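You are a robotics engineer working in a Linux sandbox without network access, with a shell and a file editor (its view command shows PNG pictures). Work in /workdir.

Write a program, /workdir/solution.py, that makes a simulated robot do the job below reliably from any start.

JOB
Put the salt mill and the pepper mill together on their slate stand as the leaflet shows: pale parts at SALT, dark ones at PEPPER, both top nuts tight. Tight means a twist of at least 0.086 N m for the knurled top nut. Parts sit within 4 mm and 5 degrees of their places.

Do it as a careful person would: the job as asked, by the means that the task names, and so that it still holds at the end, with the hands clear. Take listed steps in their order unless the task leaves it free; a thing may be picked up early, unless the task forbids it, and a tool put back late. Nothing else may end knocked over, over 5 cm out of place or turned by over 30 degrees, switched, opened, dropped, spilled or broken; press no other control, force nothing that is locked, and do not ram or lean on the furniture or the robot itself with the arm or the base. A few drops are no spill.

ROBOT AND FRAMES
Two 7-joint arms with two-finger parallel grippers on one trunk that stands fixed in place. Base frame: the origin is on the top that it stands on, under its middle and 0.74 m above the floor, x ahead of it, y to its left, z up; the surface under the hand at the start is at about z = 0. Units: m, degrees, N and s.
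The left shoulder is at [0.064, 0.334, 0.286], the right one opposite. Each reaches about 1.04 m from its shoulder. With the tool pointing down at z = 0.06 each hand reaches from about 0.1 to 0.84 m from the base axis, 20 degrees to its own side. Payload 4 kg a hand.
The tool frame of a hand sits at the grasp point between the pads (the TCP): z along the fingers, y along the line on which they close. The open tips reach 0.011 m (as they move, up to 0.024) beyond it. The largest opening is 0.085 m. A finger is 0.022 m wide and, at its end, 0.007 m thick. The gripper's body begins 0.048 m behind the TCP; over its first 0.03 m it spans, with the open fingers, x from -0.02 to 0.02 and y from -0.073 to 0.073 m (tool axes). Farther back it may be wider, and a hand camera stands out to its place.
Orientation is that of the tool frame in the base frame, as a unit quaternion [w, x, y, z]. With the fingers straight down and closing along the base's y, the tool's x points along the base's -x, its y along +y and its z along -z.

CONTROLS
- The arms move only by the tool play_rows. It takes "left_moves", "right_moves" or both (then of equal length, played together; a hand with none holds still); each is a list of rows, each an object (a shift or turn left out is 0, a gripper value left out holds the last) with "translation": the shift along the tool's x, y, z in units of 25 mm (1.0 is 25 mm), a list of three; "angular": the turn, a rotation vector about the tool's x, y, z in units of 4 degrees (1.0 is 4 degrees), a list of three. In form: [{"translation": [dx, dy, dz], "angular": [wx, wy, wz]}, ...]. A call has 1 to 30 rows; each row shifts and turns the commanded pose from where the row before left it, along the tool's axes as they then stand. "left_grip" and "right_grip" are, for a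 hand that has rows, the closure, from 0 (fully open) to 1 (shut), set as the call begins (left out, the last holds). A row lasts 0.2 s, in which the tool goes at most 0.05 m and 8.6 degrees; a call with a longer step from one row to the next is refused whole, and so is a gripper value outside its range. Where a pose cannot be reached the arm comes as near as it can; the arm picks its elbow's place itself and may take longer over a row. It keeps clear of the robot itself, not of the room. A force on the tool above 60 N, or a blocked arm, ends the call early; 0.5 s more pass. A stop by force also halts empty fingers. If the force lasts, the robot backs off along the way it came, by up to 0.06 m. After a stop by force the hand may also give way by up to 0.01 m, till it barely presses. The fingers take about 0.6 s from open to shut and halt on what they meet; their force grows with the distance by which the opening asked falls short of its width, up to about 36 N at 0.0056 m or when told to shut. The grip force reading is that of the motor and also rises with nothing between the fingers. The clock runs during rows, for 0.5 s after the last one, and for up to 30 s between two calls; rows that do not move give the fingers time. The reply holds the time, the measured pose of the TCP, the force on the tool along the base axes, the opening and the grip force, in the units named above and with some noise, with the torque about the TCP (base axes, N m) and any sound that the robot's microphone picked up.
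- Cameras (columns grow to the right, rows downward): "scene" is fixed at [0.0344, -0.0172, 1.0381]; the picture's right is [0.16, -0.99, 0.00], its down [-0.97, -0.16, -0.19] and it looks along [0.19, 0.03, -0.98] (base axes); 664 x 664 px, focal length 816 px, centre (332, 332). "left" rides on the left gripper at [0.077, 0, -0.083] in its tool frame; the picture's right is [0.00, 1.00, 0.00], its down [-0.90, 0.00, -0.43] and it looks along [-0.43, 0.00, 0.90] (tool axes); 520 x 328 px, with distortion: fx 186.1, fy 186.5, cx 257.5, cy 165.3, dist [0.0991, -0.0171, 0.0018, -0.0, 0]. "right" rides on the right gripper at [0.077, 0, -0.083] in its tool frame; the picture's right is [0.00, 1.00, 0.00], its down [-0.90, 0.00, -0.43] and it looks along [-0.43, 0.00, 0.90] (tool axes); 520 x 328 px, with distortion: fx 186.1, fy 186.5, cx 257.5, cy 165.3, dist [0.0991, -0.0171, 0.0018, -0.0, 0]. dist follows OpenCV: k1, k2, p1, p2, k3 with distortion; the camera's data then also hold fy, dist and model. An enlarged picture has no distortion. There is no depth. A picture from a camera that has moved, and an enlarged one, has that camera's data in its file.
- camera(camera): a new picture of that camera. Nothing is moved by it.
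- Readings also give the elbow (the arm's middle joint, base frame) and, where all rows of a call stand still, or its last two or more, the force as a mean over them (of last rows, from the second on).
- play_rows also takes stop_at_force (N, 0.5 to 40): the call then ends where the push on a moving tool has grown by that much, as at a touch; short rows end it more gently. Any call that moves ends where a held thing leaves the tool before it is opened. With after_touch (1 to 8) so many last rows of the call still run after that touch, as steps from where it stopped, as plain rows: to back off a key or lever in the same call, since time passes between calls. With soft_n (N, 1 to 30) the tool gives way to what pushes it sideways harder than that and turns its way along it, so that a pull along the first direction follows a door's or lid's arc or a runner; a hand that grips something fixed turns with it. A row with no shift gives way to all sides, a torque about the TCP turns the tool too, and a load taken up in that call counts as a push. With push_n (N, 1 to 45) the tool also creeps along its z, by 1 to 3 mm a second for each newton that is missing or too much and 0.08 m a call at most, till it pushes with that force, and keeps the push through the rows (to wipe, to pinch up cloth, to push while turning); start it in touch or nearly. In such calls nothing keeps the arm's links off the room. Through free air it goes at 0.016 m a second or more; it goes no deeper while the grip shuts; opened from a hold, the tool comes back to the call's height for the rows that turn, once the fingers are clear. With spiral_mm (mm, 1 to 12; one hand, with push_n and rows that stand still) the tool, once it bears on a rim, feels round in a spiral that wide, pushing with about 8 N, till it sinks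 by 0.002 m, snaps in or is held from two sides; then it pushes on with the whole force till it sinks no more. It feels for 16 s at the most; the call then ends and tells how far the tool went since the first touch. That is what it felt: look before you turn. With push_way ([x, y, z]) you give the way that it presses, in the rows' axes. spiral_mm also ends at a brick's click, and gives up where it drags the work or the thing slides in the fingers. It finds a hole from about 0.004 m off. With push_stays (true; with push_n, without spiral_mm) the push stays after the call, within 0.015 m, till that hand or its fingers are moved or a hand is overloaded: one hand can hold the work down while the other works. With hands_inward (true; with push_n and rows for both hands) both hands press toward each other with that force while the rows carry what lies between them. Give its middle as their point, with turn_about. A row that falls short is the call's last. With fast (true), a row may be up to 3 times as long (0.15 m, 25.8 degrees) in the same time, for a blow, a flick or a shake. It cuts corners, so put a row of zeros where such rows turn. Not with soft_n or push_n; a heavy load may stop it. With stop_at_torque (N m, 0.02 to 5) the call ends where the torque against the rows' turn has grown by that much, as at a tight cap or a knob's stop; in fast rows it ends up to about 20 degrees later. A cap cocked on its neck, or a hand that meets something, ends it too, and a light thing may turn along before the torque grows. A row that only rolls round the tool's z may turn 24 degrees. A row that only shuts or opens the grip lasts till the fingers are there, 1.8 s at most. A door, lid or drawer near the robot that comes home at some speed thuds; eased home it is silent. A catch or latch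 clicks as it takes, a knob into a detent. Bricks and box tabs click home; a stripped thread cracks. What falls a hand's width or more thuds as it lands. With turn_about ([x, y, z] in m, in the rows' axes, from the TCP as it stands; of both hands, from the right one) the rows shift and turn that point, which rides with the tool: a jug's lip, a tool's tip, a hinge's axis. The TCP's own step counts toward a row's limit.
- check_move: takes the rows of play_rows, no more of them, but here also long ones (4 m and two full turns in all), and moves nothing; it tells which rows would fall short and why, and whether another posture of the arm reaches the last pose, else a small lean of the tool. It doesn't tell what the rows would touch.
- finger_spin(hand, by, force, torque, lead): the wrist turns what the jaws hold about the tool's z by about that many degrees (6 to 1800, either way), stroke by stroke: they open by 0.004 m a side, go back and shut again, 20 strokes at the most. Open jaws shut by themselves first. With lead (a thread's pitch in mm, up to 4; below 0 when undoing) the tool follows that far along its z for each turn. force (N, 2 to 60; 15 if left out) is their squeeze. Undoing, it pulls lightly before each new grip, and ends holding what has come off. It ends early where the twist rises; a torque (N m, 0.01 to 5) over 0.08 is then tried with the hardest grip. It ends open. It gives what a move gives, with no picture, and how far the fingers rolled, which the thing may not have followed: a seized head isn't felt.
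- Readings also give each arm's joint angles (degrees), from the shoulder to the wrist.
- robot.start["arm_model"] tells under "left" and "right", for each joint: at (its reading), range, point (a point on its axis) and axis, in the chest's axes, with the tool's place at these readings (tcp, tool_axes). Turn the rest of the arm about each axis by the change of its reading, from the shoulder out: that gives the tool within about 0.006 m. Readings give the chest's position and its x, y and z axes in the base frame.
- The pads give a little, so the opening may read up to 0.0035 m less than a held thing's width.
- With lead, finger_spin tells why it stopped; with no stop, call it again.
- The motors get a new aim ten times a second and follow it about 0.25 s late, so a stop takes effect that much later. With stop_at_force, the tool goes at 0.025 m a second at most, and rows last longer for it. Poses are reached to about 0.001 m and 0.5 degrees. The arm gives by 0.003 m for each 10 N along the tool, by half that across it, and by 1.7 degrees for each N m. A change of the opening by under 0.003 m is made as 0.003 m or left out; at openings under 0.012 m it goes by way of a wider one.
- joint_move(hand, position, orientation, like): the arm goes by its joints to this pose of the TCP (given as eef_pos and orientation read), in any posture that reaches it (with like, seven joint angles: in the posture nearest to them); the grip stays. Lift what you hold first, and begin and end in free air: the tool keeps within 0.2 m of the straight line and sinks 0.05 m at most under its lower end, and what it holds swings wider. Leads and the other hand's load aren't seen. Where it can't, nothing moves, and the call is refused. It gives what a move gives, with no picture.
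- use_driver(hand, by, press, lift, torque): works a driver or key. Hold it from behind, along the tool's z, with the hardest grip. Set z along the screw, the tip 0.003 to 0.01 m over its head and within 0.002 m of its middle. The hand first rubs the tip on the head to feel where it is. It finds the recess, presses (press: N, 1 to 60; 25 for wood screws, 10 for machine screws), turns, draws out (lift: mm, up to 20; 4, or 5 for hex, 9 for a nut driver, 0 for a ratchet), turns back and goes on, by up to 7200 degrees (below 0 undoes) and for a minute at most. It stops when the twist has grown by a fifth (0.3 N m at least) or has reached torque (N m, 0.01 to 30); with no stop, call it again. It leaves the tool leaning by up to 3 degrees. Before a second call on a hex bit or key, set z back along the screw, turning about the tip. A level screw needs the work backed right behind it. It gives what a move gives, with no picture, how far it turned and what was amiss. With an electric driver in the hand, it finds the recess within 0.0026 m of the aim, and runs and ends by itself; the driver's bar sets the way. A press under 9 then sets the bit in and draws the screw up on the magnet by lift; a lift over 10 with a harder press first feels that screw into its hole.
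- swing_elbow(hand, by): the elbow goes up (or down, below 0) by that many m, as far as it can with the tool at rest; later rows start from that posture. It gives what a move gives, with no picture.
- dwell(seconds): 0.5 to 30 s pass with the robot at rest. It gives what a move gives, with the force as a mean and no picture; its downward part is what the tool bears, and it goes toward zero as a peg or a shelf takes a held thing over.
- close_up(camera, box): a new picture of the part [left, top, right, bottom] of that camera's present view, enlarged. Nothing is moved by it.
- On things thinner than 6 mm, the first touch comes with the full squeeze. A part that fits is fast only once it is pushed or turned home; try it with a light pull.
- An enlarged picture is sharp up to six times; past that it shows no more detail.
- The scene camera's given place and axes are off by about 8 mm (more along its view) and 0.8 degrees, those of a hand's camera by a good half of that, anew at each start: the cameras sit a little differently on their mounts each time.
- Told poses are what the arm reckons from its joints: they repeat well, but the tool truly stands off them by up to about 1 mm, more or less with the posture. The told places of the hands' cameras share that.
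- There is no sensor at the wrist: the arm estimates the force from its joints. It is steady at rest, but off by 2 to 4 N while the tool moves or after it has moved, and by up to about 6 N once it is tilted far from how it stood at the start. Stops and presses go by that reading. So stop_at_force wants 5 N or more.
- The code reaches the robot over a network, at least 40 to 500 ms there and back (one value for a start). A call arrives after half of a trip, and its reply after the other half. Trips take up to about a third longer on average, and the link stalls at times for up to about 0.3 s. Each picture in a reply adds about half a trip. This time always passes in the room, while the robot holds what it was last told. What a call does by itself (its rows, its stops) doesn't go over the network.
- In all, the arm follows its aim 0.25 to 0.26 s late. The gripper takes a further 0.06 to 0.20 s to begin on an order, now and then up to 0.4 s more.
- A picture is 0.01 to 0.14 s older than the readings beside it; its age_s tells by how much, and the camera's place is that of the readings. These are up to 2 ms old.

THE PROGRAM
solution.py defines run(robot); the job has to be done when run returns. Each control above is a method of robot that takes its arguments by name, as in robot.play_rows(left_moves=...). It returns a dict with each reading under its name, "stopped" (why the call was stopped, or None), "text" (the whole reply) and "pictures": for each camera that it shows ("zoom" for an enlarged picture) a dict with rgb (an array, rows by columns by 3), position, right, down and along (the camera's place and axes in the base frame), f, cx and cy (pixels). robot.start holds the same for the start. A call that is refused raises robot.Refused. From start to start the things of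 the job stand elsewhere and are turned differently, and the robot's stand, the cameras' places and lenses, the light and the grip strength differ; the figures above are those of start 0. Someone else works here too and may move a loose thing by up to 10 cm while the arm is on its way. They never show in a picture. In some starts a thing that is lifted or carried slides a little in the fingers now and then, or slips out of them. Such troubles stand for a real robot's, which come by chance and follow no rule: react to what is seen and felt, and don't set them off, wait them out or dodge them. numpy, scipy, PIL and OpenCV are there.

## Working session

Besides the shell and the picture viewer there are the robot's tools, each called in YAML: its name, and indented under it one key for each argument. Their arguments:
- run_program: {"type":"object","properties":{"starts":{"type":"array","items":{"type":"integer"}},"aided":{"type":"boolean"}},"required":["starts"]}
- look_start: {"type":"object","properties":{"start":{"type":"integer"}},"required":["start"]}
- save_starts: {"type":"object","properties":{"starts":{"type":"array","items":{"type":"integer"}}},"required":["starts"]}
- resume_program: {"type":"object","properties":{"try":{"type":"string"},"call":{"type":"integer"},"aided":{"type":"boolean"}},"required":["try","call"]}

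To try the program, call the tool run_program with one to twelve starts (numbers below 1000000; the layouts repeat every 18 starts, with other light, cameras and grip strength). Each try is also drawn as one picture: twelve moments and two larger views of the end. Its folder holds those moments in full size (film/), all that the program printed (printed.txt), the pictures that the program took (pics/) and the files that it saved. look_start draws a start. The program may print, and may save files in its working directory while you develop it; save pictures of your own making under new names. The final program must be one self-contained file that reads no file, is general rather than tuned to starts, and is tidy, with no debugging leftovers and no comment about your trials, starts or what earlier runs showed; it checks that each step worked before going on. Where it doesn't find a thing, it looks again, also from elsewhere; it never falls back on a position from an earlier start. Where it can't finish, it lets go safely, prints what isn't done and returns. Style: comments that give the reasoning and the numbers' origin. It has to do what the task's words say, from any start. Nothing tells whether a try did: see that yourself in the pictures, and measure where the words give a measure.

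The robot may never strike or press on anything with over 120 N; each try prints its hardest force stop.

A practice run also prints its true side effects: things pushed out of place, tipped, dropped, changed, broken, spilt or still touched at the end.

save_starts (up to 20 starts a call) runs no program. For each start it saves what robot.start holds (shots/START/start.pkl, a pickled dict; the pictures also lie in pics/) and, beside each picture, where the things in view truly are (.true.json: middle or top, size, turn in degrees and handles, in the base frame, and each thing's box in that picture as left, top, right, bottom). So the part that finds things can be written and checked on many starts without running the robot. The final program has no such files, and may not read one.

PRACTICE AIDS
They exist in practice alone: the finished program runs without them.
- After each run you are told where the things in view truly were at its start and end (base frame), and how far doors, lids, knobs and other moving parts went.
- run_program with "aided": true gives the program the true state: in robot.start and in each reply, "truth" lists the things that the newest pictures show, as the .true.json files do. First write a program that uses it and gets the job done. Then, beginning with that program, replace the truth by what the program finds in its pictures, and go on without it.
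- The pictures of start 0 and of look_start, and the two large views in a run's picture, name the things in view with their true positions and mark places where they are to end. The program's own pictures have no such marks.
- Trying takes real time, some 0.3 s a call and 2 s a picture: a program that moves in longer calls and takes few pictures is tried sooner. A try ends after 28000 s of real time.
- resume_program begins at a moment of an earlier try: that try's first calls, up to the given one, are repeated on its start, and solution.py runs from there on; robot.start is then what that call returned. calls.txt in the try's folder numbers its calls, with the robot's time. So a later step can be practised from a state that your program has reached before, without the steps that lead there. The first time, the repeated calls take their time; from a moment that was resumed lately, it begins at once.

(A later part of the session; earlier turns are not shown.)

```bash
cd /workdir/dev; wc -l src/*.py; cat build.py; cat k.py; cat ed.py; cat src/10_geom.py src/20_arm.py src/30_space.py src/40_body.py
```

```text
   129 src/10_geom.py
    79 src/20_arm.py
   171 src/30_space.py
    79 src/40_body.py
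   153 src/50_shapes.py
   255 src/60_vision.py
   112 src/65_scan.py
   173 src/70_mover.py
   268 src/80_survey.py
   237 src/85_grasp.py
   233 src/90_job.py
  1889 total
"build.py: final file; build.py - : only sol.py; build.py a.py b.py: dev build with note() calls"
import sys,glob,ast
src=''.join(open(f).read() for f in sorted(glob.glob('/workdir/dev/src/*.py')))
NOTE='''
def note(*a):
    print(*[np.round(np.asarray(x,float),2).tolist() if isinstance(x,(np.ndarray,np.floating,float)) else x for x in a],file=LOG[0],flush=True)
LOG=[None]
'''
open('/workdir/dev/sol.py','w').write(src+NOTE)
if len(sys.argv)<2:
    L=src.split('\n')
    for n in ast.walk(ast.parse(src)):
        if isinstance(n,ast.Expr) and isinstance(n.value,ast.Call) and getattr(n.value.func,'id','')=='note':
            for i in range(n.lineno-1,n.end_lineno): L[i]=None
    src='\n'.join(l for l in L if l is not None); compile(src,'s','exec')
else: src+=NOTE+'\n'+''.join(open('/workdir/dev/'+f).read()+'\n' for f in sys.argv[1:] if f!='-')
if sys.argv[1:2]!=['-']: open('/workdir/solution.py','w').write(src.rstrip()+'\n')
import pickle,time,zlib
np.set_printoptions(precision=2,suppress=True,linewidth=200)
def run(robot):
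    LOG[0]=open('notes.txt','w'); job=Assembler(robot); shots=[]; look=job.look
    def look2(hand,target,radius):
        import sys
        got=[]; r0=job.robot
        class R:
            def __getattr__(_,k): return getattr(r0,k)
            def close_up(_,**k): got.append(r0.close_up(**k)); return got[0]
        job.robot=R()
        try: v=look(hand,target,radius)
        finally: job.robot=r0
        f=sys._getframe(1); f=f.f_back if f.f_code.co_name.startswith(('<','shots')) else f
        g=job.grasp; P=lambda p:(p.origin,p.frame)
        shots.append(dict(tag=f.f_code.co_name,hand=hand,pic=got[0]['pictures']['zoom'],now={k:x for k,x in job.now.items() if k not in('pictures','arm_model','truth')},told=P(v.told),screen=zlib.compress(v.screen.astype('float16').tobytes()),clock=job.now['clock'],target=target,err=job.errors[hand],
            things=[(t.shape.name,P(t.pose),t.mill,t.shade) for t in job.things],grasp=g and (g.part.shape.name,g.hand,P(g.hold)),stands={h:P(p) for h,p in job.stands.items()}))
        return v
    job.look=look2
    try:
        try: job.assemble()
        except Trouble as why: print(f"Stopped: {why}.")
        job.finish(); print('undone',job.undone(),'clock',job.now['clock'],'cpu',time.process_time())
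    finally: pickle.dump(shots,open('shots.pkl','wb'))
def sub(f,a,b,n=1):
    f='/workdir/dev/src/'+[x for x in __import__('os').listdir('/workdir/dev/src') if x.startswith(str(f))][0]
    s=open(f).read(); assert s.count(a)==n,(f,a,s.count(a)); open(f,'w').write(s.replace(a,b))
def rep(f,start,end,b):
    "replace from `start` up to (not including) `end`"
    f='/workdir/dev/src/'+[x for x in __import__('os').listdir('/workdir/dev/src') if x.startswith(str(f))][0]
    s=open(f).read(); assert s.count(start)==1,(f,start,s.count(start)); i=s.index(start); j=s.index(end,i+len(start)) if end else len(s)
    open(f,'w').write(s[:i]+b+s[j:])
import contextlib
import copy
import functools

import cv2
import numpy as np
from scipy.optimize import least_squares
from scipy.spatial.transform import Rotation

# Lengths are in metres. Angles are in degrees, except inside rotation vectors.
UP = np.array([0.0, 0.0, 1.0])
HANDS = ("left", "right")
OTHER = {"left": "right", "right": "left"}


class Trouble(Exception):
    """A step did not work; the caller looks again and retries, or gives up."""


class NoWay(Trouble):
    """A move was not begun, since no free way was found."""


def unit(v):
    v = np.asarray(v, float)
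    return v / np.maximum(np.linalg.norm(v, axis=-1, keepdims=True), 1e-12)


def length(v):
    return np.linalg.norm(v, axis=-1)


def turn(vector):
    return Rotation.from_rotvec(vector).as_matrix()


def turn_between(start, end):
    """Rotation vector, in the base frame, that takes one frame to the other."""
    return Rotation.from_matrix(end @ np.swapaxes(start, -1, -2)).as_rotvec()


def angle_between(a, b):
    return np.degrees(np.arccos(np.clip(np.sum(unit(a) * unit(b), -1), -1, 1)))


def wrap(angle, period=360.0):
    return (angle + period / 2) % period - period / 2


def heading(yaw):
    yaw = np.radians(yaw)
    return np.stack([np.cos(yaw), np.sin(yaw), np.zeros_like(yaw)], -1)


def azimuth(v):
    return np.degrees(np.arctan2(v[..., 1], v[..., 0]))


def frame_about(axis):
    """A frame whose z is the given axis and whose y is level."""
    axis = unit(axis)
    y = heading(azimuth(axis) + 90)
    return np.column_stack([np.cross(y, axis), y, axis])


def tool_frame(yaw, lean=0.0):
    """Fingers down and closing level; the camera's side faces `yaw` and the wrist leans that way by `lean`."""
    yaw, lean = np.broadcast_arrays(np.asarray(yaw, float), np.radians(lean))
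    side, cos, sin = heading(yaw), np.cos(lean)[..., None], np.sin(lean)[..., None]
    x, z = cos * side - sin * UP, -cos * UP - sin * side
    return np.stack([x, np.cross(z, x), z], -1)


def about_axis(axis, angle):
    """Rotation matrices about one unit axis for an array of angles in radians."""
    k = np.cross(np.eye(3), axis)
    angle = np.asarray(angle)[..., None, None]
    return np.eye(3) + np.sin(angle) * k + (1 - np.cos(angle)) * (k @ k)


class Pose:
    """Where a thing is: the origin of its own frame (the middle of its underside) and that frame."""

    def __init__(self, origin, frame=np.eye(3)):
        self.origin, self.frame = np.array(origin, float), frame
        self.axis = frame[:, 2]

    def place(self, points):
        return self.origin + points @ self.frame.T

    def local(self, points):
        return (points - self.origin) @ self.frame

    def at(self, height):
        return self.origin + height * self.axis

    def moved(self, shift=np.zeros(3), twist=np.zeros(3), pivot=0.0):
        """Shifted, and turned about the point of its axis at the height `pivot`."""
        frame = turn(twist) @ self.frame
        return Pose(self.at(pivot) + shift - pivot * frame[:, 2], frame)

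    def carrying(self, other):
        return Pose(self.place(other.origin), self.frame @ other.frame)

    def seeing(self, other):
        return Pose(self.local(other.origin), self.frame.T @ other.frame)

    def inverse(self):
        return self.seeing(Pose(np.zeros(3)))

    def raised(self, height):
        return Pose(self.origin + height * UP, self.frame)

    def spun(self, angle):
        """Turned about its own axis."""
        return Pose(self.origin, self.frame @ turn(np.radians(angle) * UP))


def steps(start, goal, step):
    """Poses along the straight way to the goal, at most `step` and 6 degrees apart."""
    shift, twist = goal.origin - start.origin, turn_between(start.frame, goal.frame)
    count = int(max(1, np.ceil(length(shift) / step), np.ceil(np.degrees(length(twist)) / 6)))
    return [start.moved(shift * i / count, twist * i / count) for i in range(1, count + 1)]


def stacked(poses):
    return np.array([pose.origin for pose in poses]), np.array([pose.frame for pose in poses])


# ---------------------------------------------------------------- the arms

class Arm:
    """Kinematics of one arm, from the model that the robot gives at the start. Works on batches."""

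    def __init__(self, start, hand):
        model, chest = start["arm_model"][hand], np.array(start["chest axes"]).T
        self.low, self.high = np.array(model["range"]).T
        self.zero = np.array(model["at"])
        self.points = np.array(model["point"]) @ chest.T + start["chest position"]
        self.axes = unit(np.array(model["axis"]) @ chest.T)
        self.tcp = chest @ model["tcp"] + start["chest position"]
        self.frame = Rotation.from_matrix(chest @ np.array(model["tool_axes"]).T).as_matrix()
        # At zero readings the arm stands straight up, with its axes along z and y by turns.
        self.tcp, self.frame, self.points, self.axes = (a[0] for a in self.forward(np.zeros(7)))
        self.zero = np.zeros(7)
        self.signs = np.sign(self.axes[np.arange(7), [2, 1, 2, 1, 2, 1, 2]])
        self.shoulder = np.append(self.points[0, :2], self.points[1, 2])
        self.upper, self.fore, self.last = np.diff(np.append(self.points[1::2, 2], self.tcp[2]))

    def forward(self, q):
        """TCP, tool frame, and a point and the direction of each joint's axis."""
        q = np.radians(np.atleast_2d(q) - self.zero)
        frame, shift = np.tile(np.eye(3), (len(q), 1, 1)), np.zeros((len(q), 3))
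        points, axes = [], []
        for i in range(7):
            points.append(frame @ self.points[i] + shift)
            axes.append(frame @ self.axes[i])
            frame = frame @ about_axis(self.axes[i], q[:, i])
            shift = points[-1] - frame @ self.points[i]
        return frame @ self.tcp + shift, frame @ self.frame, np.stack(points, 1), np.stack(axes, 1)

    def track(self, q, tcp, frame, steps=3):
        """The nearest joint angles that bring the tool to the pose, and by how much they miss it."""
        q = np.array(np.atleast_2d(q), float)
        for step in range(steps + 1):
            at, held, points, axes = self.forward(q)
            error = np.concatenate([tcp - at, 0.3 * turn_between(held, frame)], 1)
            if step == steps:
                return q, length(error)
            jacobian = np.concatenate([np.cross(axes, at[:, None] - points), 0.3 * axes], 2)
            normal = np.swapaxes(jacobian, 1, 2) @ jacobian + 1e-5 * np.eye(6)
            change = np.degrees(jacobian @ np.linalg.solve(normal, error[..., None]))[..., 0]
            q += change / np.maximum(1, np.abs(change).max(1, keepdims=True) / 20)

    def inverse(self, tcp, frame, swivels):
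        """All postures for each pose and elbow swivel (0: elbow up), with the index of their pose."""
        index, swivel, flip_shoulder, flip_wrist = (
            a.ravel() for a in np.meshgrid(np.arange(len(tcp)), np.radians(swivels), [1, -1], [1, -1], indexing="ij"))
        tcp, frame = tcp[index], frame[index]
        reach = tcp - self.last * frame[:, :, 2] - self.shoulder
        span, along = length(reach), unit(reach)
        cos = np.clip((self.upper ** 2 + span ** 2 - self.fore ** 2) / (2 * self.upper * span), -1, 1)[:, None]
        top = unit(UP - along * along[:, 2:])
        out = top * np.cos(swivel)[:, None] + np.cross(along, top) * np.sin(swivel)[:, None]
        upper = cos * along + np.sqrt(1 - cos ** 2) * out
        fore = unit(reach - self.upper * upper)
        hinge = np.cross(out, along)
        shoulder, elbow = (np.stack([np.cross(hinge, z), hinge, z], -1) for z in (upper, fore))
        wrist = np.swapaxes(elbow, 1, 2) @ frame @ self.frame.T

        def zyz(m, flip):
            return [np.arctan2(flip * m[:, 1, 2], flip * m[:, 0, 2]), flip * np.arccos(np.clip(m[:, 2, 2], -1, 1)),
                    np.arctan2(flip * m[:, 2, 1], -flip * m[:, 2, 0])]

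        bend = np.radians(angle_between(upper, fore))
        q = np.degrees(np.stack(zyz(shoulder, flip_shoulder) + [bend] + zyz(wrist, flip_wrist), 1)) * self.signs
        keep = self.slack(q) > 0
        if not keep.any():
            return q[keep], index[keep]
        q, miss = self.track(q[keep], tcp[keep], frame[keep])
        good = (miss < 0.001) & (self.slack(q) > 0)
        return q[good], index[keep][good]

    def slack(self, q):
        """Degrees left to the nearest joint limit; the elbow's count fourfold, as it has few to spare."""
        return (np.minimum(q - self.low, self.high - q) * [1, 1, 1, 4, 1, 1, 1]).min(-1)


# ---------------------------------------------------------------- free space

FULL_OPENING = 0.085


def fingertip(opening):
    """How far the tips reach past the TCP: they swing on 57 mm links, from 11 mm open to 24 mm shut."""
    return np.sqrt(0.0572 ** 2 - (opening / 2 - 0.0055) ** 2) - 0.033


def hand_balls(opening):
    """The hand as rows of (x, y, z, radius) in the tool frame, as the other hand's camera measures it."""
    tip, pad = fingertip(opening), opening / 2
    share = opening / FULL_OPENING
    knuckle, crank = np.array([pad + 0.021, tip - 0.053]), np.array([0.052 + 0.008 * share, -0.067 - 0.024 * share])
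    half = [(x, pad + y, tip - z, 0) for x in (-0.011, 0, 0.011) for y in (0, 0.007) for z in (0, 0.012, 0.025)]
    half += [(x, pad + 0.007, tip - z, 0.007) for x in (-0.004, 0.004) for z in (0.013, 0.024, 0.035)]
    half += [(x, *(knuckle + s * (crank - knuckle)), 0.011) for x in (-0.009, 0.009) for s in (0, 0.33, 0.67, 1)]
    half += [(0, 0.011, -0.068, 0.021), (0, 0.026, -0.085, 0.022)]                  # palm
    half += [(-0.044, 0.009, z, 0.016) for z in (-0.099, -0.117)]                   # block opposite the camera
    half += [(0.082, 0.005, -0.103, 0.021), (0.062, 0.024, -0.158, 0.029)]          # camera, wrist module
    middle = [(0, 0, z, 0.04) for z in (-0.125, -0.16, -0.195, -0.23, -0.265)]      # body and wrist
    middle += [(0.05, 0, -0.12, 0.012), (0.062, 0, -0.158, 0.029)]
    return np.array(half + [(x, -y, z, r) for x, y, z, r in half] + middle, float)


def link_balls(points):
    """Centres and radii of balls that cover upper arm and forearm, with 8 mm for the arm model's error."""
    shoulder, elbow, wrist = points[:, 1:2], points[:, 3:4], points[:, 5:6]
    share = np.linspace(0, 1, 7)[1:, None]
    centres = np.concatenate([shoulder + share * (elbow - shoulder), elbow + share * (wrist - elbow)], 1)
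    return centres, np.array([62, 56, 56, 56, 62, 72, 62, 54, 50, 50, 54, 62]) / 1000


class Solid:
    """An obstacle: a box (three half sizes) or a cylinder (radius, half height), grown by `skin`."""

    def __init__(self, centre, half=(0, 0), frame=np.eye(3), skin=0.0):
        self.centre, self.half, self.frame, self.skin = np.array(centre, float), np.array(half), frame, skin

    @classmethod
    def rod(cls, start, end, radius):
        start, end = np.asarray(start, float), np.asarray(end, float)
        return cls((start + end) / 2, (0, length(end - start) / 2), frame_about(end - start), radius)

    def distance(self, points):
        x, y, z = np.abs(self.frame.T @ (points - self.centre).reshape(-1, 3).T)
        over = np.array([x, y, z] if len(self.half) == 3 else [np.sqrt(x * x + y * y), z]) - self.half[:, None]
        outside = np.sqrt(np.square(np.maximum(over, 0)).sum(0))
        return (outside + np.minimum(over.max(0), 0) - self.skin).reshape(points.shape[:-1])

    def corners(self):
        around = heading(np.arange(45, 405, 90.0)) * 2 ** 0.5 if len(self.half) == 3 else heading(np.arange(0, 360, 30.0))
        return self.centre + (np.vstack([around - UP, around + UP]) * self.half[[0, -2, -1]]) @ self.frame.T


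# The trunk as the cameras show it: a drum, a bracket across it, and a mast that leans back.
TRUNK = [Solid((0, 0, 0.028), (0.05, 0.028)), Solid((0, 0, 0.07), (0.036, 0.03)),
         Solid((-0.018, 0, 0.1), (0.091, 0.027, 0.012)), Solid.rod((0, 0, 0.11), (-0.23, 0, 1.1), 0.025)]


def column(arm):
    return [Solid.rod(arm.shoulder * [1, 1, 0], arm.shoulder, 0.05), Solid(arm.shoulder, skin=0.065)]


def gap(solids, centres, radii):
    """For each set of balls, the smallest distance to any of the solids."""
    smallest = np.full(len(centres), np.inf)
    low, high = centres.min((0, 1), initial=9), centres.max((0, 1), initial=-9)
    for solid in solids:
        apart = length(np.clip(solid.centre, low, high) - solid.centre) - length(solid.half) - solid.skin
        if apart < 0.12:
            smallest = np.minimum(smallest, (solid.distance(centres) - radii).min(1))
    return smallest


class Space:
    """Tells how much room one arm has among the solids, with its fingers at one opening and a load in them."""

    def __init__(self, arm, solids, opening, load=()):
        self.arm, self.solids = arm, solids
        self.balls = np.vstack([hand_balls(opening), np.reshape(load, (-1, 4))])
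        self.column = column(arm)

    def placed(self, tcp, frame):
        return tcp[:, None] + self.balls[:, :3] @ np.swapaxes(frame, 1, 2)

    def hand_room(self, tcp, frame, close=False):
        """Room round the hand alone. For `close` work the table does not count as long as it is not touched."""
        centres, radii = self.placed(tcp, frame), self.balls[:, 3]
        height = (centres[..., 2] - radii).min(1, initial=1)
        return np.minimum(gap(self.solids + self.column, centres, radii), height + close * (height > 0.0005))

    def way_room(self, tcps, frames, drop, below):
        """Room for the hand at the poses and, in the space `below`, on the way `drop` straight down; 0 if too little."""
        room = self.hand_room(tcps, frames)
        room[room < 0.008] = 0
        for depth in np.arange(drop, 0, -0.012):
            left = room > 0.004
            room[left] = np.minimum(room[left], below.hand_room(tcps[left] - depth * UP, frames[left], close=True))
        return room * (room > 0.004)

    def link_room(self, q):
        """Room round the links, and between the hand and its own upper arm."""
        tcp, frame, points, _ = self.arm.forward(q)
        centres, radii = link_balls(points)
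        room = np.minimum(gap(self.solids, centres, radii), (centres[..., 2] - radii).min(1))
        big = self.balls[:, 3] > 0.015
        hand = self.placed(tcp, frame)[:, big, None]
        own = (length(hand - centres[:, None, :4]) - radii[:4] - self.balls[big, 3, None]).min((1, 2))
        return np.minimum(np.minimum(room, own), gap(self.column, centres[:, -2:], radii[-2:]))

    def room(self, q):
        tcp, frame, _, _ = self.arm.forward(q)
        return np.minimum(self.hand_room(tcp, frame), self.link_room(q))

    def follow(self, q, tcps, frames):
        """Postures along a straight move. The robot's rows take the least joint motion, as `track` does."""
        postures, fine = [], np.ones(len(q), bool)
        for tcp, frame in zip(tcps, frames):
            before = q
            q, miss = self.arm.track(q, tcp, frame, 2)
            fine &= (miss < 0.001) & (self.arm.slack(q) > 6) & (np.abs(q - before).max(1) < 25)
            fine &= self.link_room(q) > 0.004
            postures.append(q)
        return np.array(postures), fine

    def route(self, start, goal, ceiling=np.inf):
        """Joint waypoints from start to goal (two random trees, then shortcuts), or None."""
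        ends = self.room(np.array([start, goal]))

        def free(a, b):
            q = a + np.linspace(0, 1, int(np.abs(b - a).max() / 1.5) + 2)[:, None] * (b - a)
            # 2 cm of room on the way, tapering to what the two ends have.
            away = np.abs(q[:, None] - [start, goal]).max(2)
            needed = np.minimum(0.02, (ends - 0.002 + 0.0006 * away).min(1))
            return self.arm.forward(q)[0][:, 2].max() <= ceiling and (self.room(q) >= needed).all()

        if free(start, goal):
            return [goal]
        random = np.random.default_rng(0)
        trees = [([start], [None]), ([goal], [None])]
        for attempt in range(700):
            aim = start + random.random() * (goal - start) + random.normal(0, 8 + attempt / 8, 7)
            aim = np.clip(aim, self.arm.low + 3, self.arm.high - 3)
            joined = 0
            for nodes, parents in trees[::1 if attempt % 2 else -1]:
                near = int(np.argmin(length(np.array(nodes) - aim)))
                if not joined:
                    aim = nodes[near] + (aim - nodes[near]) * min(1, 45 / length(aim - nodes[near]))
                if not free(nodes[near], aim):
                    break
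                nodes.append(aim)
                parents.append(near)
                joined += 1
            if joined == 2:
                halves = []
                for nodes, parents in trees:
                    chain, at = [], len(nodes) - 1
                    while at is not None:
                        chain.append(nodes[at])
                        at = parents[at]
                    halves.append(chain)
                path, short = halves[0][::-1] + halves[1][1:], []
                while len(path) > 1:
                    path = path[next(i for i in range(len(path) - 1, 0, -1) if i == 1 or free(path[0], path[i])):]
                    short.append(path[0])
                return short
        return None


# ---------------------------------------------------------------- the robot's controls

class Body:
    """The robot's calls in terms of poses in the base frame."""

    def __init__(self, robot):
        self.robot, self.now = robot, robot.start
        self.arms = {hand: Arm(robot.start, hand) for hand in HANDS}
        # Rows go on from the commanded pose, which the robot does not tell, so it is kept here.
        self.aim = {hand: self.pose(hand) for hand in HANDS}

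    def pose(self, hand):
        w, x, y, z = self.now[hand + "_orientation"]
        return Pose(self.now[hand + "_eef_pos"], Rotation.from_quat([x, y, z, w]).as_matrix())

    def joints(self, hand):
        return np.array(self.now[hand + "_joint angles"])

    def opening(self, hand):
        return self.now[hand + "_opening"]

    def force(self, hand):
        return np.array(self.now[hand + "_contact_force"])

    def call(self, hand, control, aim=None, /, **arguments):
        """One moving call; returns why it stopped early, or None."""
        try:
            self.now = getattr(self.robot, control)(**arguments)
        except self.robot.Refused as why:
            raise Trouble(f"{control} was refused: {why}")
        self.aim[hand] = self.pose(hand) if aim is None or self.now["stopped"] else aim
        return self.now["stopped"]

    @staticmethod
    def insist(stop):
        """For moves through free air, which nothing should have stopped."""
        if stop:
            raise Trouble(stop)

    def play(self, hand, rows, aim=None, closure=None, **options):
        if closure is not None:
            options[hand + "_grip"] = float(np.clip(closure, 0, 1))
        return self.call(hand, "play_rows", aim, **{hand + "_moves": rows}, **options)

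    def glide(self, hand, poses, rest=0, **options):
        """One row to each of the poses, then `rest` rows that stand still."""
        poses, rows = [self.aim[hand]] + list(poses), []
        for before, after in zip(poses, poses[1:]):
            step = before.seeing(after)
            rows.append({"translation": (step.origin / 0.025).tolist(),
                         "angular": (Rotation.from_matrix(step.frame).as_rotvec(degrees=True) / 4).tolist()})
        rows += [{}] * rest
        for first in range(0, len(rows), 30):
            stop = self.play(hand, rows[first:first + 30], poses[min(first + 30, len(poses) - 1)], **options)
            if stop:
                return stop
        return None

    def line(self, hand, goal, step=0.02, **options):
        return self.glide(hand, steps(self.aim[hand], goal, step), **options)

    def hop(self, hand, q, goal):
        x, y, z, w = Rotation.from_matrix(goal.frame).as_quat().tolist()
        return self.call(hand, "joint_move", goal, hand=hand, position=goal.origin.tolist(), orientation=[w, x, y, z],
                         like=q.tolist())

    def grip(self, hand, opening):
        return self.play(hand, [{}], self.aim[hand], closure=1 - opening / FULL_OPENING)

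    def solids(self, hand):
        """Where that arm and its hand are now."""
        tool, opening = self.pose(hand), self.opening(hand)
        centres, radii = link_balls(self.arms[hand].forward(self.joints(hand))[2])
        pads = [Solid(tool.place([0, side * (opening / 2 + 0.0035), fingertip(opening) - 0.019]), (0.011, 0.0035, 0.019),
                      tool.frame) for side in (1, -1)]
        return (column(self.arms[hand]) + pads + [Solid(centre, skin=radius) for centre, radius in zip(centres[0], radii)]
                + [Solid(tool.place(ball[:3]), skin=ball[3]) for ball in hand_balls(opening) if ball[3] > 0.01])
```

```bash
cd /workdir/dev; cat src/50_shapes.py src/60_vision.py
```

```text
# ---------------------------------------------------------------- what the things look like

class Turned:
    """A round part, given by its section: (radius, height) in mm, up the outside and back down the inside."""

    def __init__(self, name, section, bulk, grips, seat, tilt=180):
        self.name = name
        self.section = np.array(section) / 1000
        self.bulk = np.array(bulk) / 1000           # (radius, bottom, top) of cylinders that cover the part
        self.grips = np.array(grips) / 1000         # bands to hold it by: (from, to, lowest height for the pads)
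        self.seat = seat / 1000                     # height of its underside over the table in the finished mill
        self.tilt = tilt                            # the largest tilt at which it needs to be looked for
        self.radius, self.height = self.section.max(0)
        self.extent = max(self.radius, self.height / 2)
        sides = unit(np.roll(self.section, -1, 0) - self.section)
        self.normals = sides[:, ::-1] * [1, -1]
        self.sharp = np.sum(sides * np.roll(sides, 1, 0), 1) < 0.6
        self.filled = np.zeros((700, 700), np.uint8)                                 # 0.25 mm cells
        cv2.fillPoly(self.filled, [np.round(self.section * 4000).astype(np.int32) + [0, 8]], 1)
        self.filled = cv2.erode(self.filled, np.ones((3, 3), np.uint8))

    def width(self, grip):
        outside = self.section[1:np.argmax(self.section[:, 1]) + 1]
        return 2 * np.interp(np.linspace(grip[0], grip[1], 9), outside[:, 1], outside[:, 0]).max()

    def lowest(self, pose):
        """Height of the part's lowest point. The spindle's foot, which is not in its section, counts as 17 mm wide."""
        return pose.origin[2] + (np.vstack([self.section, (0.0085, 0)]) @ [-length(pose.axis[:2]), pose.axis[2]]).min()

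    def resting(self, tilt, yaw=0.0):
        """The pose in which it lies on the table with its middle over the origin and its top toward `yaw`."""
        frame = turn(np.radians(yaw) * UP) @ turn([0, np.radians(tilt), 0])
        pose = Pose(-self.height / 2 * frame[:, 2], frame)
        return pose.raised(-self.lowest(pose))

    def solids(self, pose):
        return [Solid(pose.at((low + high) / 2), (radius, (high - low) / 2), pose.frame) for radius, low, high in self.bulk]

    def balls(self, pose):
        """The part as rows of (x, y, z, radius)."""
        rows = []
        for radius, low, high in self.bulk:
            inset = min(radius, high - low) / 2
            heights = np.linspace(low + inset, high - inset, int((high - low) / max(radius, 0.008)) + 1)
            rows += [(*pose.at(height), radius) for height in heights]
        return np.array(rows)

    def unhidden(self, points, eye):
        reaches = np.geomspace(0.0008, self.height + 2 * self.radius, 36)[:, None, None]
        on_ray = points + reaches * unit(eye - points)
        column = np.minimum(length(on_ray[..., :2]) * 4000 + 0.5, 699).astype(int)
        return ~self.filled[np.clip(on_ray[..., 2] * 4000 + 8.5, 0, 699).astype(int), column].any(0)

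    def contour(self, eye, spacing):
        """Points and directions of the edges seen from `eye`, all in the part's own frame."""
        away, facing = max(length(eye[:2]), 1e-6), np.arctan2(eye[1], eye[0])
        points, tangents = [], []
        for i, (radius, height) in enumerate(self.section):
            count = max(10, int(2 * np.pi * radius / spacing))
            angle = (np.arange(count) + 0.5) * 2 * np.pi / count
            front = [n[0] * (away * np.cos(angle) - radius) + n[1] * (eye[2] - height) > 0
                     for n in self.normals[[i - 1, i]]]
            angle = facing + angle[((front[0] != front[1]) | (front[0] & self.sharp[i])) & (radius > 0)]
            points.append(np.stack([radius * np.cos(angle), radius * np.sin(angle), height + 0 * angle], 1))
            tangents.append(np.stack([-np.sin(angle), np.cos(angle), 0 * angle], 1))
            # The two lines along which the next face turns away from the eye.
            outward, upward = self.normals[i]
            cos = (radius - upward * (eye[2] - height) / outward) / away if abs(outward) > 1e-6 else 1
            if abs(cos) < 1:
                ends = self.section[[i, (i + 1) % len(self.section)]]
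                for angle in facing + np.array([1, -1]) * np.arccos(cos):
                    a, b = np.column_stack([ends[:, 0] * np.cos(angle), ends[:, 0] * np.sin(angle), ends[:, 1]])
                    count = int(round(length(np.cross(b - a, unit(eye - a))) / spacing))
                    points.append(a + (np.arange(count)[:, None] + 0.5) / max(count, 1) * (b - a))
                    tangents.append(np.tile(unit(b - a), (count, 1)))
        points, tangents = np.vstack(points), np.vstack(tangents)
        seen = self.unhidden(points, eye)
        return points[seen], tangents[seen]

    def surface(self, eye):
        """Points on faces that look toward the eye, for reading the part's colour."""
        share, angle = np.array([0.3, 0.7])[:, None, None], heading(np.arange(0, 360, 15.0))
        sides = np.roll(self.section, -1, 0) - self.section
        wide = length(sides) > 0.003
        spots = (self.section + share * sides)[:, wide].reshape(-1, 1, 2)
        normals = np.tile(self.normals[wide], (2, 1))[:, None]
        points, normals = ((a[..., :1] * angle + a[..., 1:] * UP).reshape(-1, 3) for a in (spots, normals))
        return points[(np.sum(normals * unit(eye - points), 1) > 0.55) & self.unhidden(points, eye)]


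class Drawn:
    """A slab (half length, half width, height), known by closed lines on it that show from above; all in mm."""

    def __init__(self, name, size, loops):
        self.name, self.size = name, np.array(size) / 1000
        self.radius, self.height = self.size[1:]
        self.lines = np.concatenate([np.stack([loop, np.roll(loop, -1, 0)], 1) for loop in loops]) / 1000

    def solids(self, pose):
        # 4 mm lower than it is, so that fingers may come as close to its top as to the table.
        return [Solid(pose.at(-0.004), self.size, pose.frame)]

    def contour(self, eye, spacing):
        return along_lines(self.lines, spacing)


def along_lines(lines, spacing):
    counts = np.maximum(1, length(lines[:, 1] - lines[:, 0]) / spacing).astype(int)
    share = np.concatenate([(np.arange(count) + 0.5) / count for count in counts])[:, None]
    start, end = np.repeat(lines, counts, 0).transpose(1, 0, 2)
    return start + share * (end - start), unit(end - start)


def rectangle(x, y, z, half_x, half_y):
    return np.array([(x + a * half_x, y + b * half_y, z) for a, b in ((1, 1), (-1, 1), (-1, -1), (1, -1))])


def circle(x, y, z, radius):
    return np.array([x, y, z]) + radius * heading(np.arange(0, 360, 7.5))


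# The sections were measured with the hand cameras, from several sides.
SPINDLE = Turned("spindle", [(0, 7), (16.2, 7), (16.2, 10), (11.2, 10), (11, 14.2), (4.3, 24.3), (2.9, 24.3), (2.9, 137),
                             (2.2, 137.7), (0, 137.7)],
                 bulk=[(10.3, 0, 7), (16.5, 7, 10), (11.5, 10, 24), (3, 24, 138)], grips=[(92, 128, 90), (57, 93, 55)],
                 seat=28.5, tilt=96)
RING = Turned("grinding ring", [(12.4, 0), (18.5, 0), (18.5, 13.2), (12.4, 13.2)],
              bulk=[(18.5, 0, 14)], grips=[(0.5, 13, -5)], seat=38.5, tilt=90)
BARREL = Turned("barrel", [(20.5, 0), (27.4, 0), (28.6, 7.3), (28, 20.7), (24.4, 34), (23, 48), (22.8, 62), (24.9, 77),
                           (26.3, 89.7), (26, 91), (13.9, 91), (13.9, 25.8), (20.5, 25.8)],
                bulk=[(28.5, 0, 35), (26.3, 35, 91)], grips=[(84, 91, 75), (44, 70, 40)], seat=26)
PLATE = Turned("drive plate", [(5.5, 0), (13, 0), (13, 4), (18.4, 4), (18.4, 11.8), (3.5, 11.8), (3.5, 2.6)],
               bulk=[(18.5, 0, 12)], grips=[(4, 11.8, 4.8)], seat=113)
HEAD = Turned("head", [(21.5, 0), (25, 0), (27.9, 8.6), (28.2, 18.9), (26.1, 28.7), (20, 35.8), (10, 39.2), (3.7, 39.2),
                       (3.7, 10), (7, 7), (21.5, 7)],
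              bulk=[(28.2, 0, 30), (25, 30, 39)], grips=[(9, 21, 4)], seat=117.5)
NUT = Turned("top nut", [(4.3, 0), (8.8, 0), (10, 1.3), (10, 11.2), (8, 15.2), (4, 16.7), (0, 17), (0, 12), (3.3, 12),
                         (3.3, 1)], bulk=[(10, 0, 17)], grips=[(1.3, 11.2, 2.5)], seat=157.5)
PARTS = (SPINDLE, RING, BARREL, PLATE, HEAD, NUT)        # in the leaflet's order
SHADED = (RING, BARREL, HEAD)                            # these come as a pale and a dark one
TIP, SOCKET_RIM = SPINDLE.seat + SPINDLE.height, 0.035
# The stand's x points from the labels to the sockets.
SOCKETS = np.array([[0.0075, 0.0551, 0], [0.0075, -0.0551, 0]])
LABELS = np.array([[-0.0353, 0.0551, 0.0263], [-0.0353, -0.0551, 0.0263]])
MILLS = ("salt", "pepper")
STAND = Drawn("stand", (50, 100, 26), [loop for y in (55.1, -55.1) for loop in (
    circle(7.5, y, 35, 17.6), rectangle(7.5, y, 35, 7.6, 7.6), rectangle(-35.3, y, 26.3, 11.3, 30.1))])
BLOCK = Drawn("block", (30, 65, 17), [rectangle(0, 0, 17, 30, 65)] + [rectangle(0, y, 17, 7.6, 7.6) for y in (35, -35)])
# Of the leaflet, which leans back by 20 degrees, only the lowest 8 cm show from above. Its origin is on its foot.
LEAFLET = Drawn("leaflet", (0, 210, 265), [np.array([(29, 210, 80), (0, 210, 0), (0, -210, 0), (29, -210, 80),
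                                                     (0, -210, 0), (0, 210, 0)])])


# ---------------------------------------------------------------- pictures

def told_pose(picture):
    axes = np.column_stack([picture["right"], picture["down"], picture["along"]])
    return Pose(picture["position"], Rotation.from_matrix(axes).as_matrix())


def mounted(told, error):
    """A camera's true pose from its told one and the error of its mount (shift and turn in its own axes)."""
    return told.carrying(Pose(error[:3], turn(error[3:])))


class View:
    """An enlarged picture (these have no distortion) with its camera."""

    def __init__(self, picture, told, error, target):
        self.told, self.camera = told, mounted(told, error)
        self.distance = max(self.camera.local(target)[2], 0.05)
        # The told centre counts from the picture's corner, pixel indices from the first pixel's middle.
        self.focal, self.centre = picture["f"], np.array([picture["cx"], picture["cy"]]) - 0.5
        self.size = np.array(picture["rgb"].shape[1::-1])
        self.screen = np.full(self.size[::-1], np.inf, np.float32)      # depth of what is known to block the view
        # Logarithms make contrast the same in light and shade; the two colour ratios ignore shadows altogether.
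        red, green, blue = np.log(picture["rgb"].astype(np.float32) + 12).transpose(2, 0, 1)
        self.tones = np.dstack([(red + 2 * green + blue) / 4, red - green, green - blue])
        smooth = cv2.GaussianBlur(self.tones, (0, 0), 0.9)
        self.slopes = [cv2.Sobel(smooth, cv2.CV_32F, *way) / 8 for way in ((1, 0), (0, 1))]
        grain = np.maximum(np.median(np.hypot(*self.slopes), (0, 1)), 0.002).astype(np.float32)
        self.slopes = [slope / grain for slope in self.slopes]
        self.maps = {}                  # kept by `edge_maps`, and shared with the view's copies

    def project(self, points, camera=None):
        seen = (camera or self.camera).local(points)
        return self.centre + self.focal * seen[..., :2] / np.maximum(seen[..., 2:], 1e-3)

    def scale(self, point):
        """Pixels a metre at that point."""
        return self.focal / max(self.camera.local(point)[2], 0.02)

    def behind(self, solids):
        """The same view, knowing that these solids hide what lies beyond them."""
        view = copy.copy(self)
        view.screen = np.full_like(self.screen, np.inf)
        rim = heading(np.arange(0, 360, 30.0)) @ self.camera.frame.T
        for solid in sorted(solids, key=lambda solid: -self.camera.local(solid.centre)[2]):
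            points = (solid.corners()[:, None] + (solid.skin + 0.001) * rim).reshape(-1, 3)
            points = points[self.camera.local(points)[:, 2] > 0.03]
            if len(points):
                hull = cv2.convexHull(np.clip(self.project(points), -2e4, 2e4).astype(np.int32))
                cv2.fillConvexPoly(view.screen, hull, float(self.camera.local(solid.centre)[2]))
        np.minimum(view.screen, self.screen, out=view.screen)
        return view

    def shows(self, points):
        """Which points lie in the picture with nothing known in front of them."""
        pixels = self.project(points)
        inside = ((pixels > 3) & (pixels < self.size - 4)).all(-1)
        column, row = np.moveaxis((pixels * inside[..., None]).astype(int), -1, 0)
        return inside & (self.camera.local(points)[..., 2] < self.screen[row, column])

    @staticmethod
    def sample(image, pixels):
        pixels = np.asarray(pixels, np.float32)
        return cv2.remap(image, pixels[..., 0], pixels[..., 1], cv2.INTER_LINEAR, borderMode=cv2.BORDER_REPLICATE)

    def normals(self, points, tangents):
        along = unit(self.project(points + 1e-4 * tangents) - self.project(points))
        return along[:, ::-1] * [1, -1]

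    def across(self, pixels, normals, reach):
        """Edge strength, in units of the grain, along each normal from -reach to reach pixels."""
        line = pixels[:, None] + np.arange(-reach, reach + 1)[:, None] * normals[:, None]
        right, down = (self.sample(slope, line) for slope in self.slopes)
        x, y = normals.T[:, :, None, None]
        square, skew = (np.square(a).sum(2) for a in (right * x + down * y, right * y - down * x))
        return np.sqrt(np.maximum(square - 3 * skew, 0))


def edge_credit(strength):
    """0 for what grain alone gives (up to 2.5), nearing 1 for any clear edge."""
    over = np.maximum(strength - 2.5, 0)
    return over / (over + 2.5)


class Trace:
    """A shape's contour at one pose in one view, and the picture's edges across it."""

    def __init__(self, view, shape, pose, spacing=0.002):
        spacing = max(spacing, 2.5 / view.scale(pose.origin))
        points, tangents = shape.contour(pose.local(view.camera.origin), spacing)
        seen = view.shows(pose.place(points))
        self.view, self.share, self.points = view, seen.mean() if len(seen) else 0, points[seen]
        self.pixels = view.project(pose.place(self.points))
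        self.normals = view.normals(pose.place(self.points), tangents[seen] @ pose.frame.T)

    def offsets(self, pose, camera=None):
        """How far, in pixels along its normal, each point lies from here with the thing at another pose."""
        return np.sum((self.view.project(pose.place(self.points), camera) - self.pixels) * self.normals, 1)

    def ridges(self, reach):
        """Credit for each crest of edge strength along the normals, zero between the crests."""
        strength = self.view.across(self.pixels, self.normals, reach + 1)
        middle = strength[:, 1:-1]
        return edge_credit(middle) * ((middle >= strength[:, :-2]) & (middle > strength[:, 2:])), strength

    def nearest_edges(self, reach=4):
        """For each point the offset of the likeliest edge, to a fraction of a pixel, and its credit."""
        credit, strength = self.ridges(reach)
        places, rows = np.arange(-reach, reach + 1), np.arange(len(credit))
        best = np.argmax((credit > 0) * strength[:, 1:-1] * np.exp(-np.square(places / (0.6 * reach))), 1)
        before, at, after = (strength[rows, best + k] for k in range(3))
        return places[best] + np.clip((after - before) / (2 * (2 * at - before - after) + 1e-6), -0.5, 0.5), credit[rows, best]


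def fit(views, shape, pose, freedoms, pivot=0.0, tries=2500):
    """The pose near `pose` at which the shape's contour lies best on the edges in all views.

    `freedoms` are rows of (shift, turn) that span how far the pose may be off. Returns the pose, the share of the
    visible contour that has an edge under it, and the share of the contour that is visible in the best view.
    """
    freedoms, random = np.array(freedoms, float), np.random.default_rng(0)

    def posed(x):
        return pose.moved(*np.split(x @ freedoms, 2), pivot)

    def linear(x):
        traces = [Trace(view, shape, posed(x)) for view in views]
        traces = [trace for trace in traces if len(trace.points) >= 8]
        slopes = [np.column_stack([trace.offsets(posed(x + 0.01 * way)) / 0.01 for way in np.eye(len(x))])
                  for trace in traces]
        return traces, slopes

    # First by trial over the whole span, which stray edges cannot trap, in ever smaller spans.
    x, span = np.zeros(len(freedoms)), 1.0
    while True:
        traces, slopes = linear(x)
        if not traces:
            return pose, 0.0, 0.0
        slope = np.vstack(slopes)
        reach = int(min(span * np.abs(slope).sum(1).max(), 90)) + 2
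        blur = max(1.0, span * np.sqrt(np.square(slope).sum(1).mean()) / tries ** (1 / len(x)))
        credit = np.vstack([trace.ridges(reach)[0] for trace in traces])
        credit = np.max([np.roll(credit, k, 1) * np.exp(-0.5 * (k / blur) ** 2)
                         for k in range(-int(2 * blur), int(2 * blur) + 1)], 0)
        trials = np.vstack([0 * x, random.uniform(-span, span, (tries, len(x)))])
        columns = np.clip(np.rint(trials @ slope.T).astype(int) + reach, 0, 2 * reach)
        scores = credit[np.arange(len(credit)), columns].mean(1) - 0.02 * np.square(x + trials).mean(1)
        x, span = x + trials[np.argmax(scores)], span * 0.4
        if blur <= 1.0:
            break
    # Then by least squares on the nearest edges.
    for reach in (4, 3, 3):
        traces, slopes = linear(x)
        if not traces:
            return pose, 0.0, 0.0
        slope = np.vstack(slopes)
        offset, credit = np.hstack([trace.nearest_edges(reach) for trace in traces])
        step = 0 * x
        for _ in range(4):
            weight = credit / (1 + np.square((offset - slope @ step) / 0.8))
            step = np.linalg.solve(slope.T @ (weight[:, None] * slope) + 4 * np.eye(len(x)),
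                                   slope.T @ (weight * offset) - 4 * x)
        x = x + step
    # The sections are good to about 0.3 mm, the edges to a pixel.
    allowed = np.hstack([np.full(len(trace.points), 0.9 + 0.0003 * trace.view.scale(pose.origin)) for trace in traces])
    match = np.mean(np.minimum(1, 1.5 * credit) * np.exp(-0.5 * np.square((offset - slope @ step) / allowed)))
    return posed(x), match, max(trace.share for trace in traces)


def shifts(*ways):
    return [np.append(way, np.zeros(3)) for way in ways]


def twists(*ways):
    return [np.append(np.zeros(3), np.radians(way)) for way in ways]


def on_table(reach):
    return shifts([reach, 0, 0], [0, reach, 0])


def anywhere(reach):
    return shifts(*reach * np.eye(3))


def tipped(pose, angle):
    return twists(angle * pose.frame[:, 0], angle * pose.frame[:, 1])


def shade(views, shape, pose):
    """The logarithm of how much brighter the part is than the table round it."""
    shades = []
    for view in views:
        spots = (pose.place(shape.surface(pose.local(view.camera.origin))),
                 pose.origin * [1, 1, 0] + (shape.radius + 0.025) * heading(np.arange(0, 360, 10.0)))
        pixels = [view.project(points[view.shows(points)]) for points in spots]
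        if min(map(len, pixels)) > 10:
            part, table = (np.median(view.sample(view.tones, spot[None])[..., 0]) for spot in pixels)
            shades.append(part - table)
    return np.median(shades) if shades else 0.0


def foot_scores(view, pose):
    """How well each turn from 0 to 89 degrees of the spindle's square foot explains a view of it from the side.

    Three upright edges show: both sides, and the nearest corner with its two bevel lines. The faces between are plain.
    """
    eye = pose.local(view.camera.origin)
    toward = unit(eye * [1, 1, 0])
    side, across = np.cross(UP, toward), np.arange(-140, 141) / 1e4
    band = across[:, None] * side + np.linspace(0.002, 0.005, 9)[:, None, None] * UP
    profile = view.sample(view.tones, view.project(pose.place(band))).mean(0)
    slope = length(np.gradient(cv2.GaussianBlur(profile, (1, 13), 0, sigmaY=2), axis=0))
    credit = slope / (slope + 0.01)
    # The foot is 14 mm square with 0.6 mm bevels: eight corners, 9.4 mm from its middle.
    corners = 0.0094 * heading(np.arange(90.0)[:, None] + (np.arange(45, 360, 90)[:, None] + [-2.6, 2.6]).ravel())
    at = corners @ side / (1 - corners @ toward / length(eye))
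    edges = np.column_stack([at.min(1), np.take_along_axis(at, np.argsort(corners @ toward, 1)[:, -2:], 1), at.max(1)])
    faces = edges[:, :1] + np.linspace(0, 1, 60) * (edges[:, 3:] - edges[:, :1])
    plain = np.abs(faces[:, :, None] - edges[:, None]).min(2) > 0.001
    offsets = np.arange(-15, 16)[:, None, None] / 1e4
    scores = np.interp(edges + offsets, across, credit).mean(2) - (np.interp(faces + offsets, across, credit) * plain).max(2) / 2
    return (scores - 0.1 * np.square(offsets[..., 0] / 0.0015)).max(0)


def calibrate(views, pose, error, doubt):
    """The error of one camera's mount and the stand's pose that best explain that camera's views of the stand.

    `doubt` is how far, in metres, the stand may lie from `pose`. Returns both and the number of views that agree.
    """
    spread = np.repeat([0.008, 0.015, doubt, min(doubt, 0.002), 4 * doubt], [3, 3, 2, 1, 1])
    x, used = np.append(error, np.zeros(4)), []

    def stand(x):
        return pose.moved(x[6:9], x[9] * UP)

    for reach in (0.02, 0.005, 0.002):
        used = []
        for view in views:
            view.camera = mounted(view.told, x[:6])
            seen, match, share = fit([view], STAND, stand(x), anywhere(reach) + twists(200 * reach * UP))
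            if match > 0.5 and share > 0.4:
                trace = Trace(view, STAND, seen)
                used.append((trace, *trace.nearest_edges(3)))

        def misses(x):
            return np.concatenate([x / spread] + [(trace.offsets(stand(x), mounted(trace.view.told, x[:6])) - offset) * credit
                                                  for trace, offset, credit in used])

        x = least_squares(misses, x, loss="soft_l1", x_scale=spread).x
    for view in views:
        view.camera = mounted(view.told, x[:6])
    return x[:6], stand(x), len(used)
```

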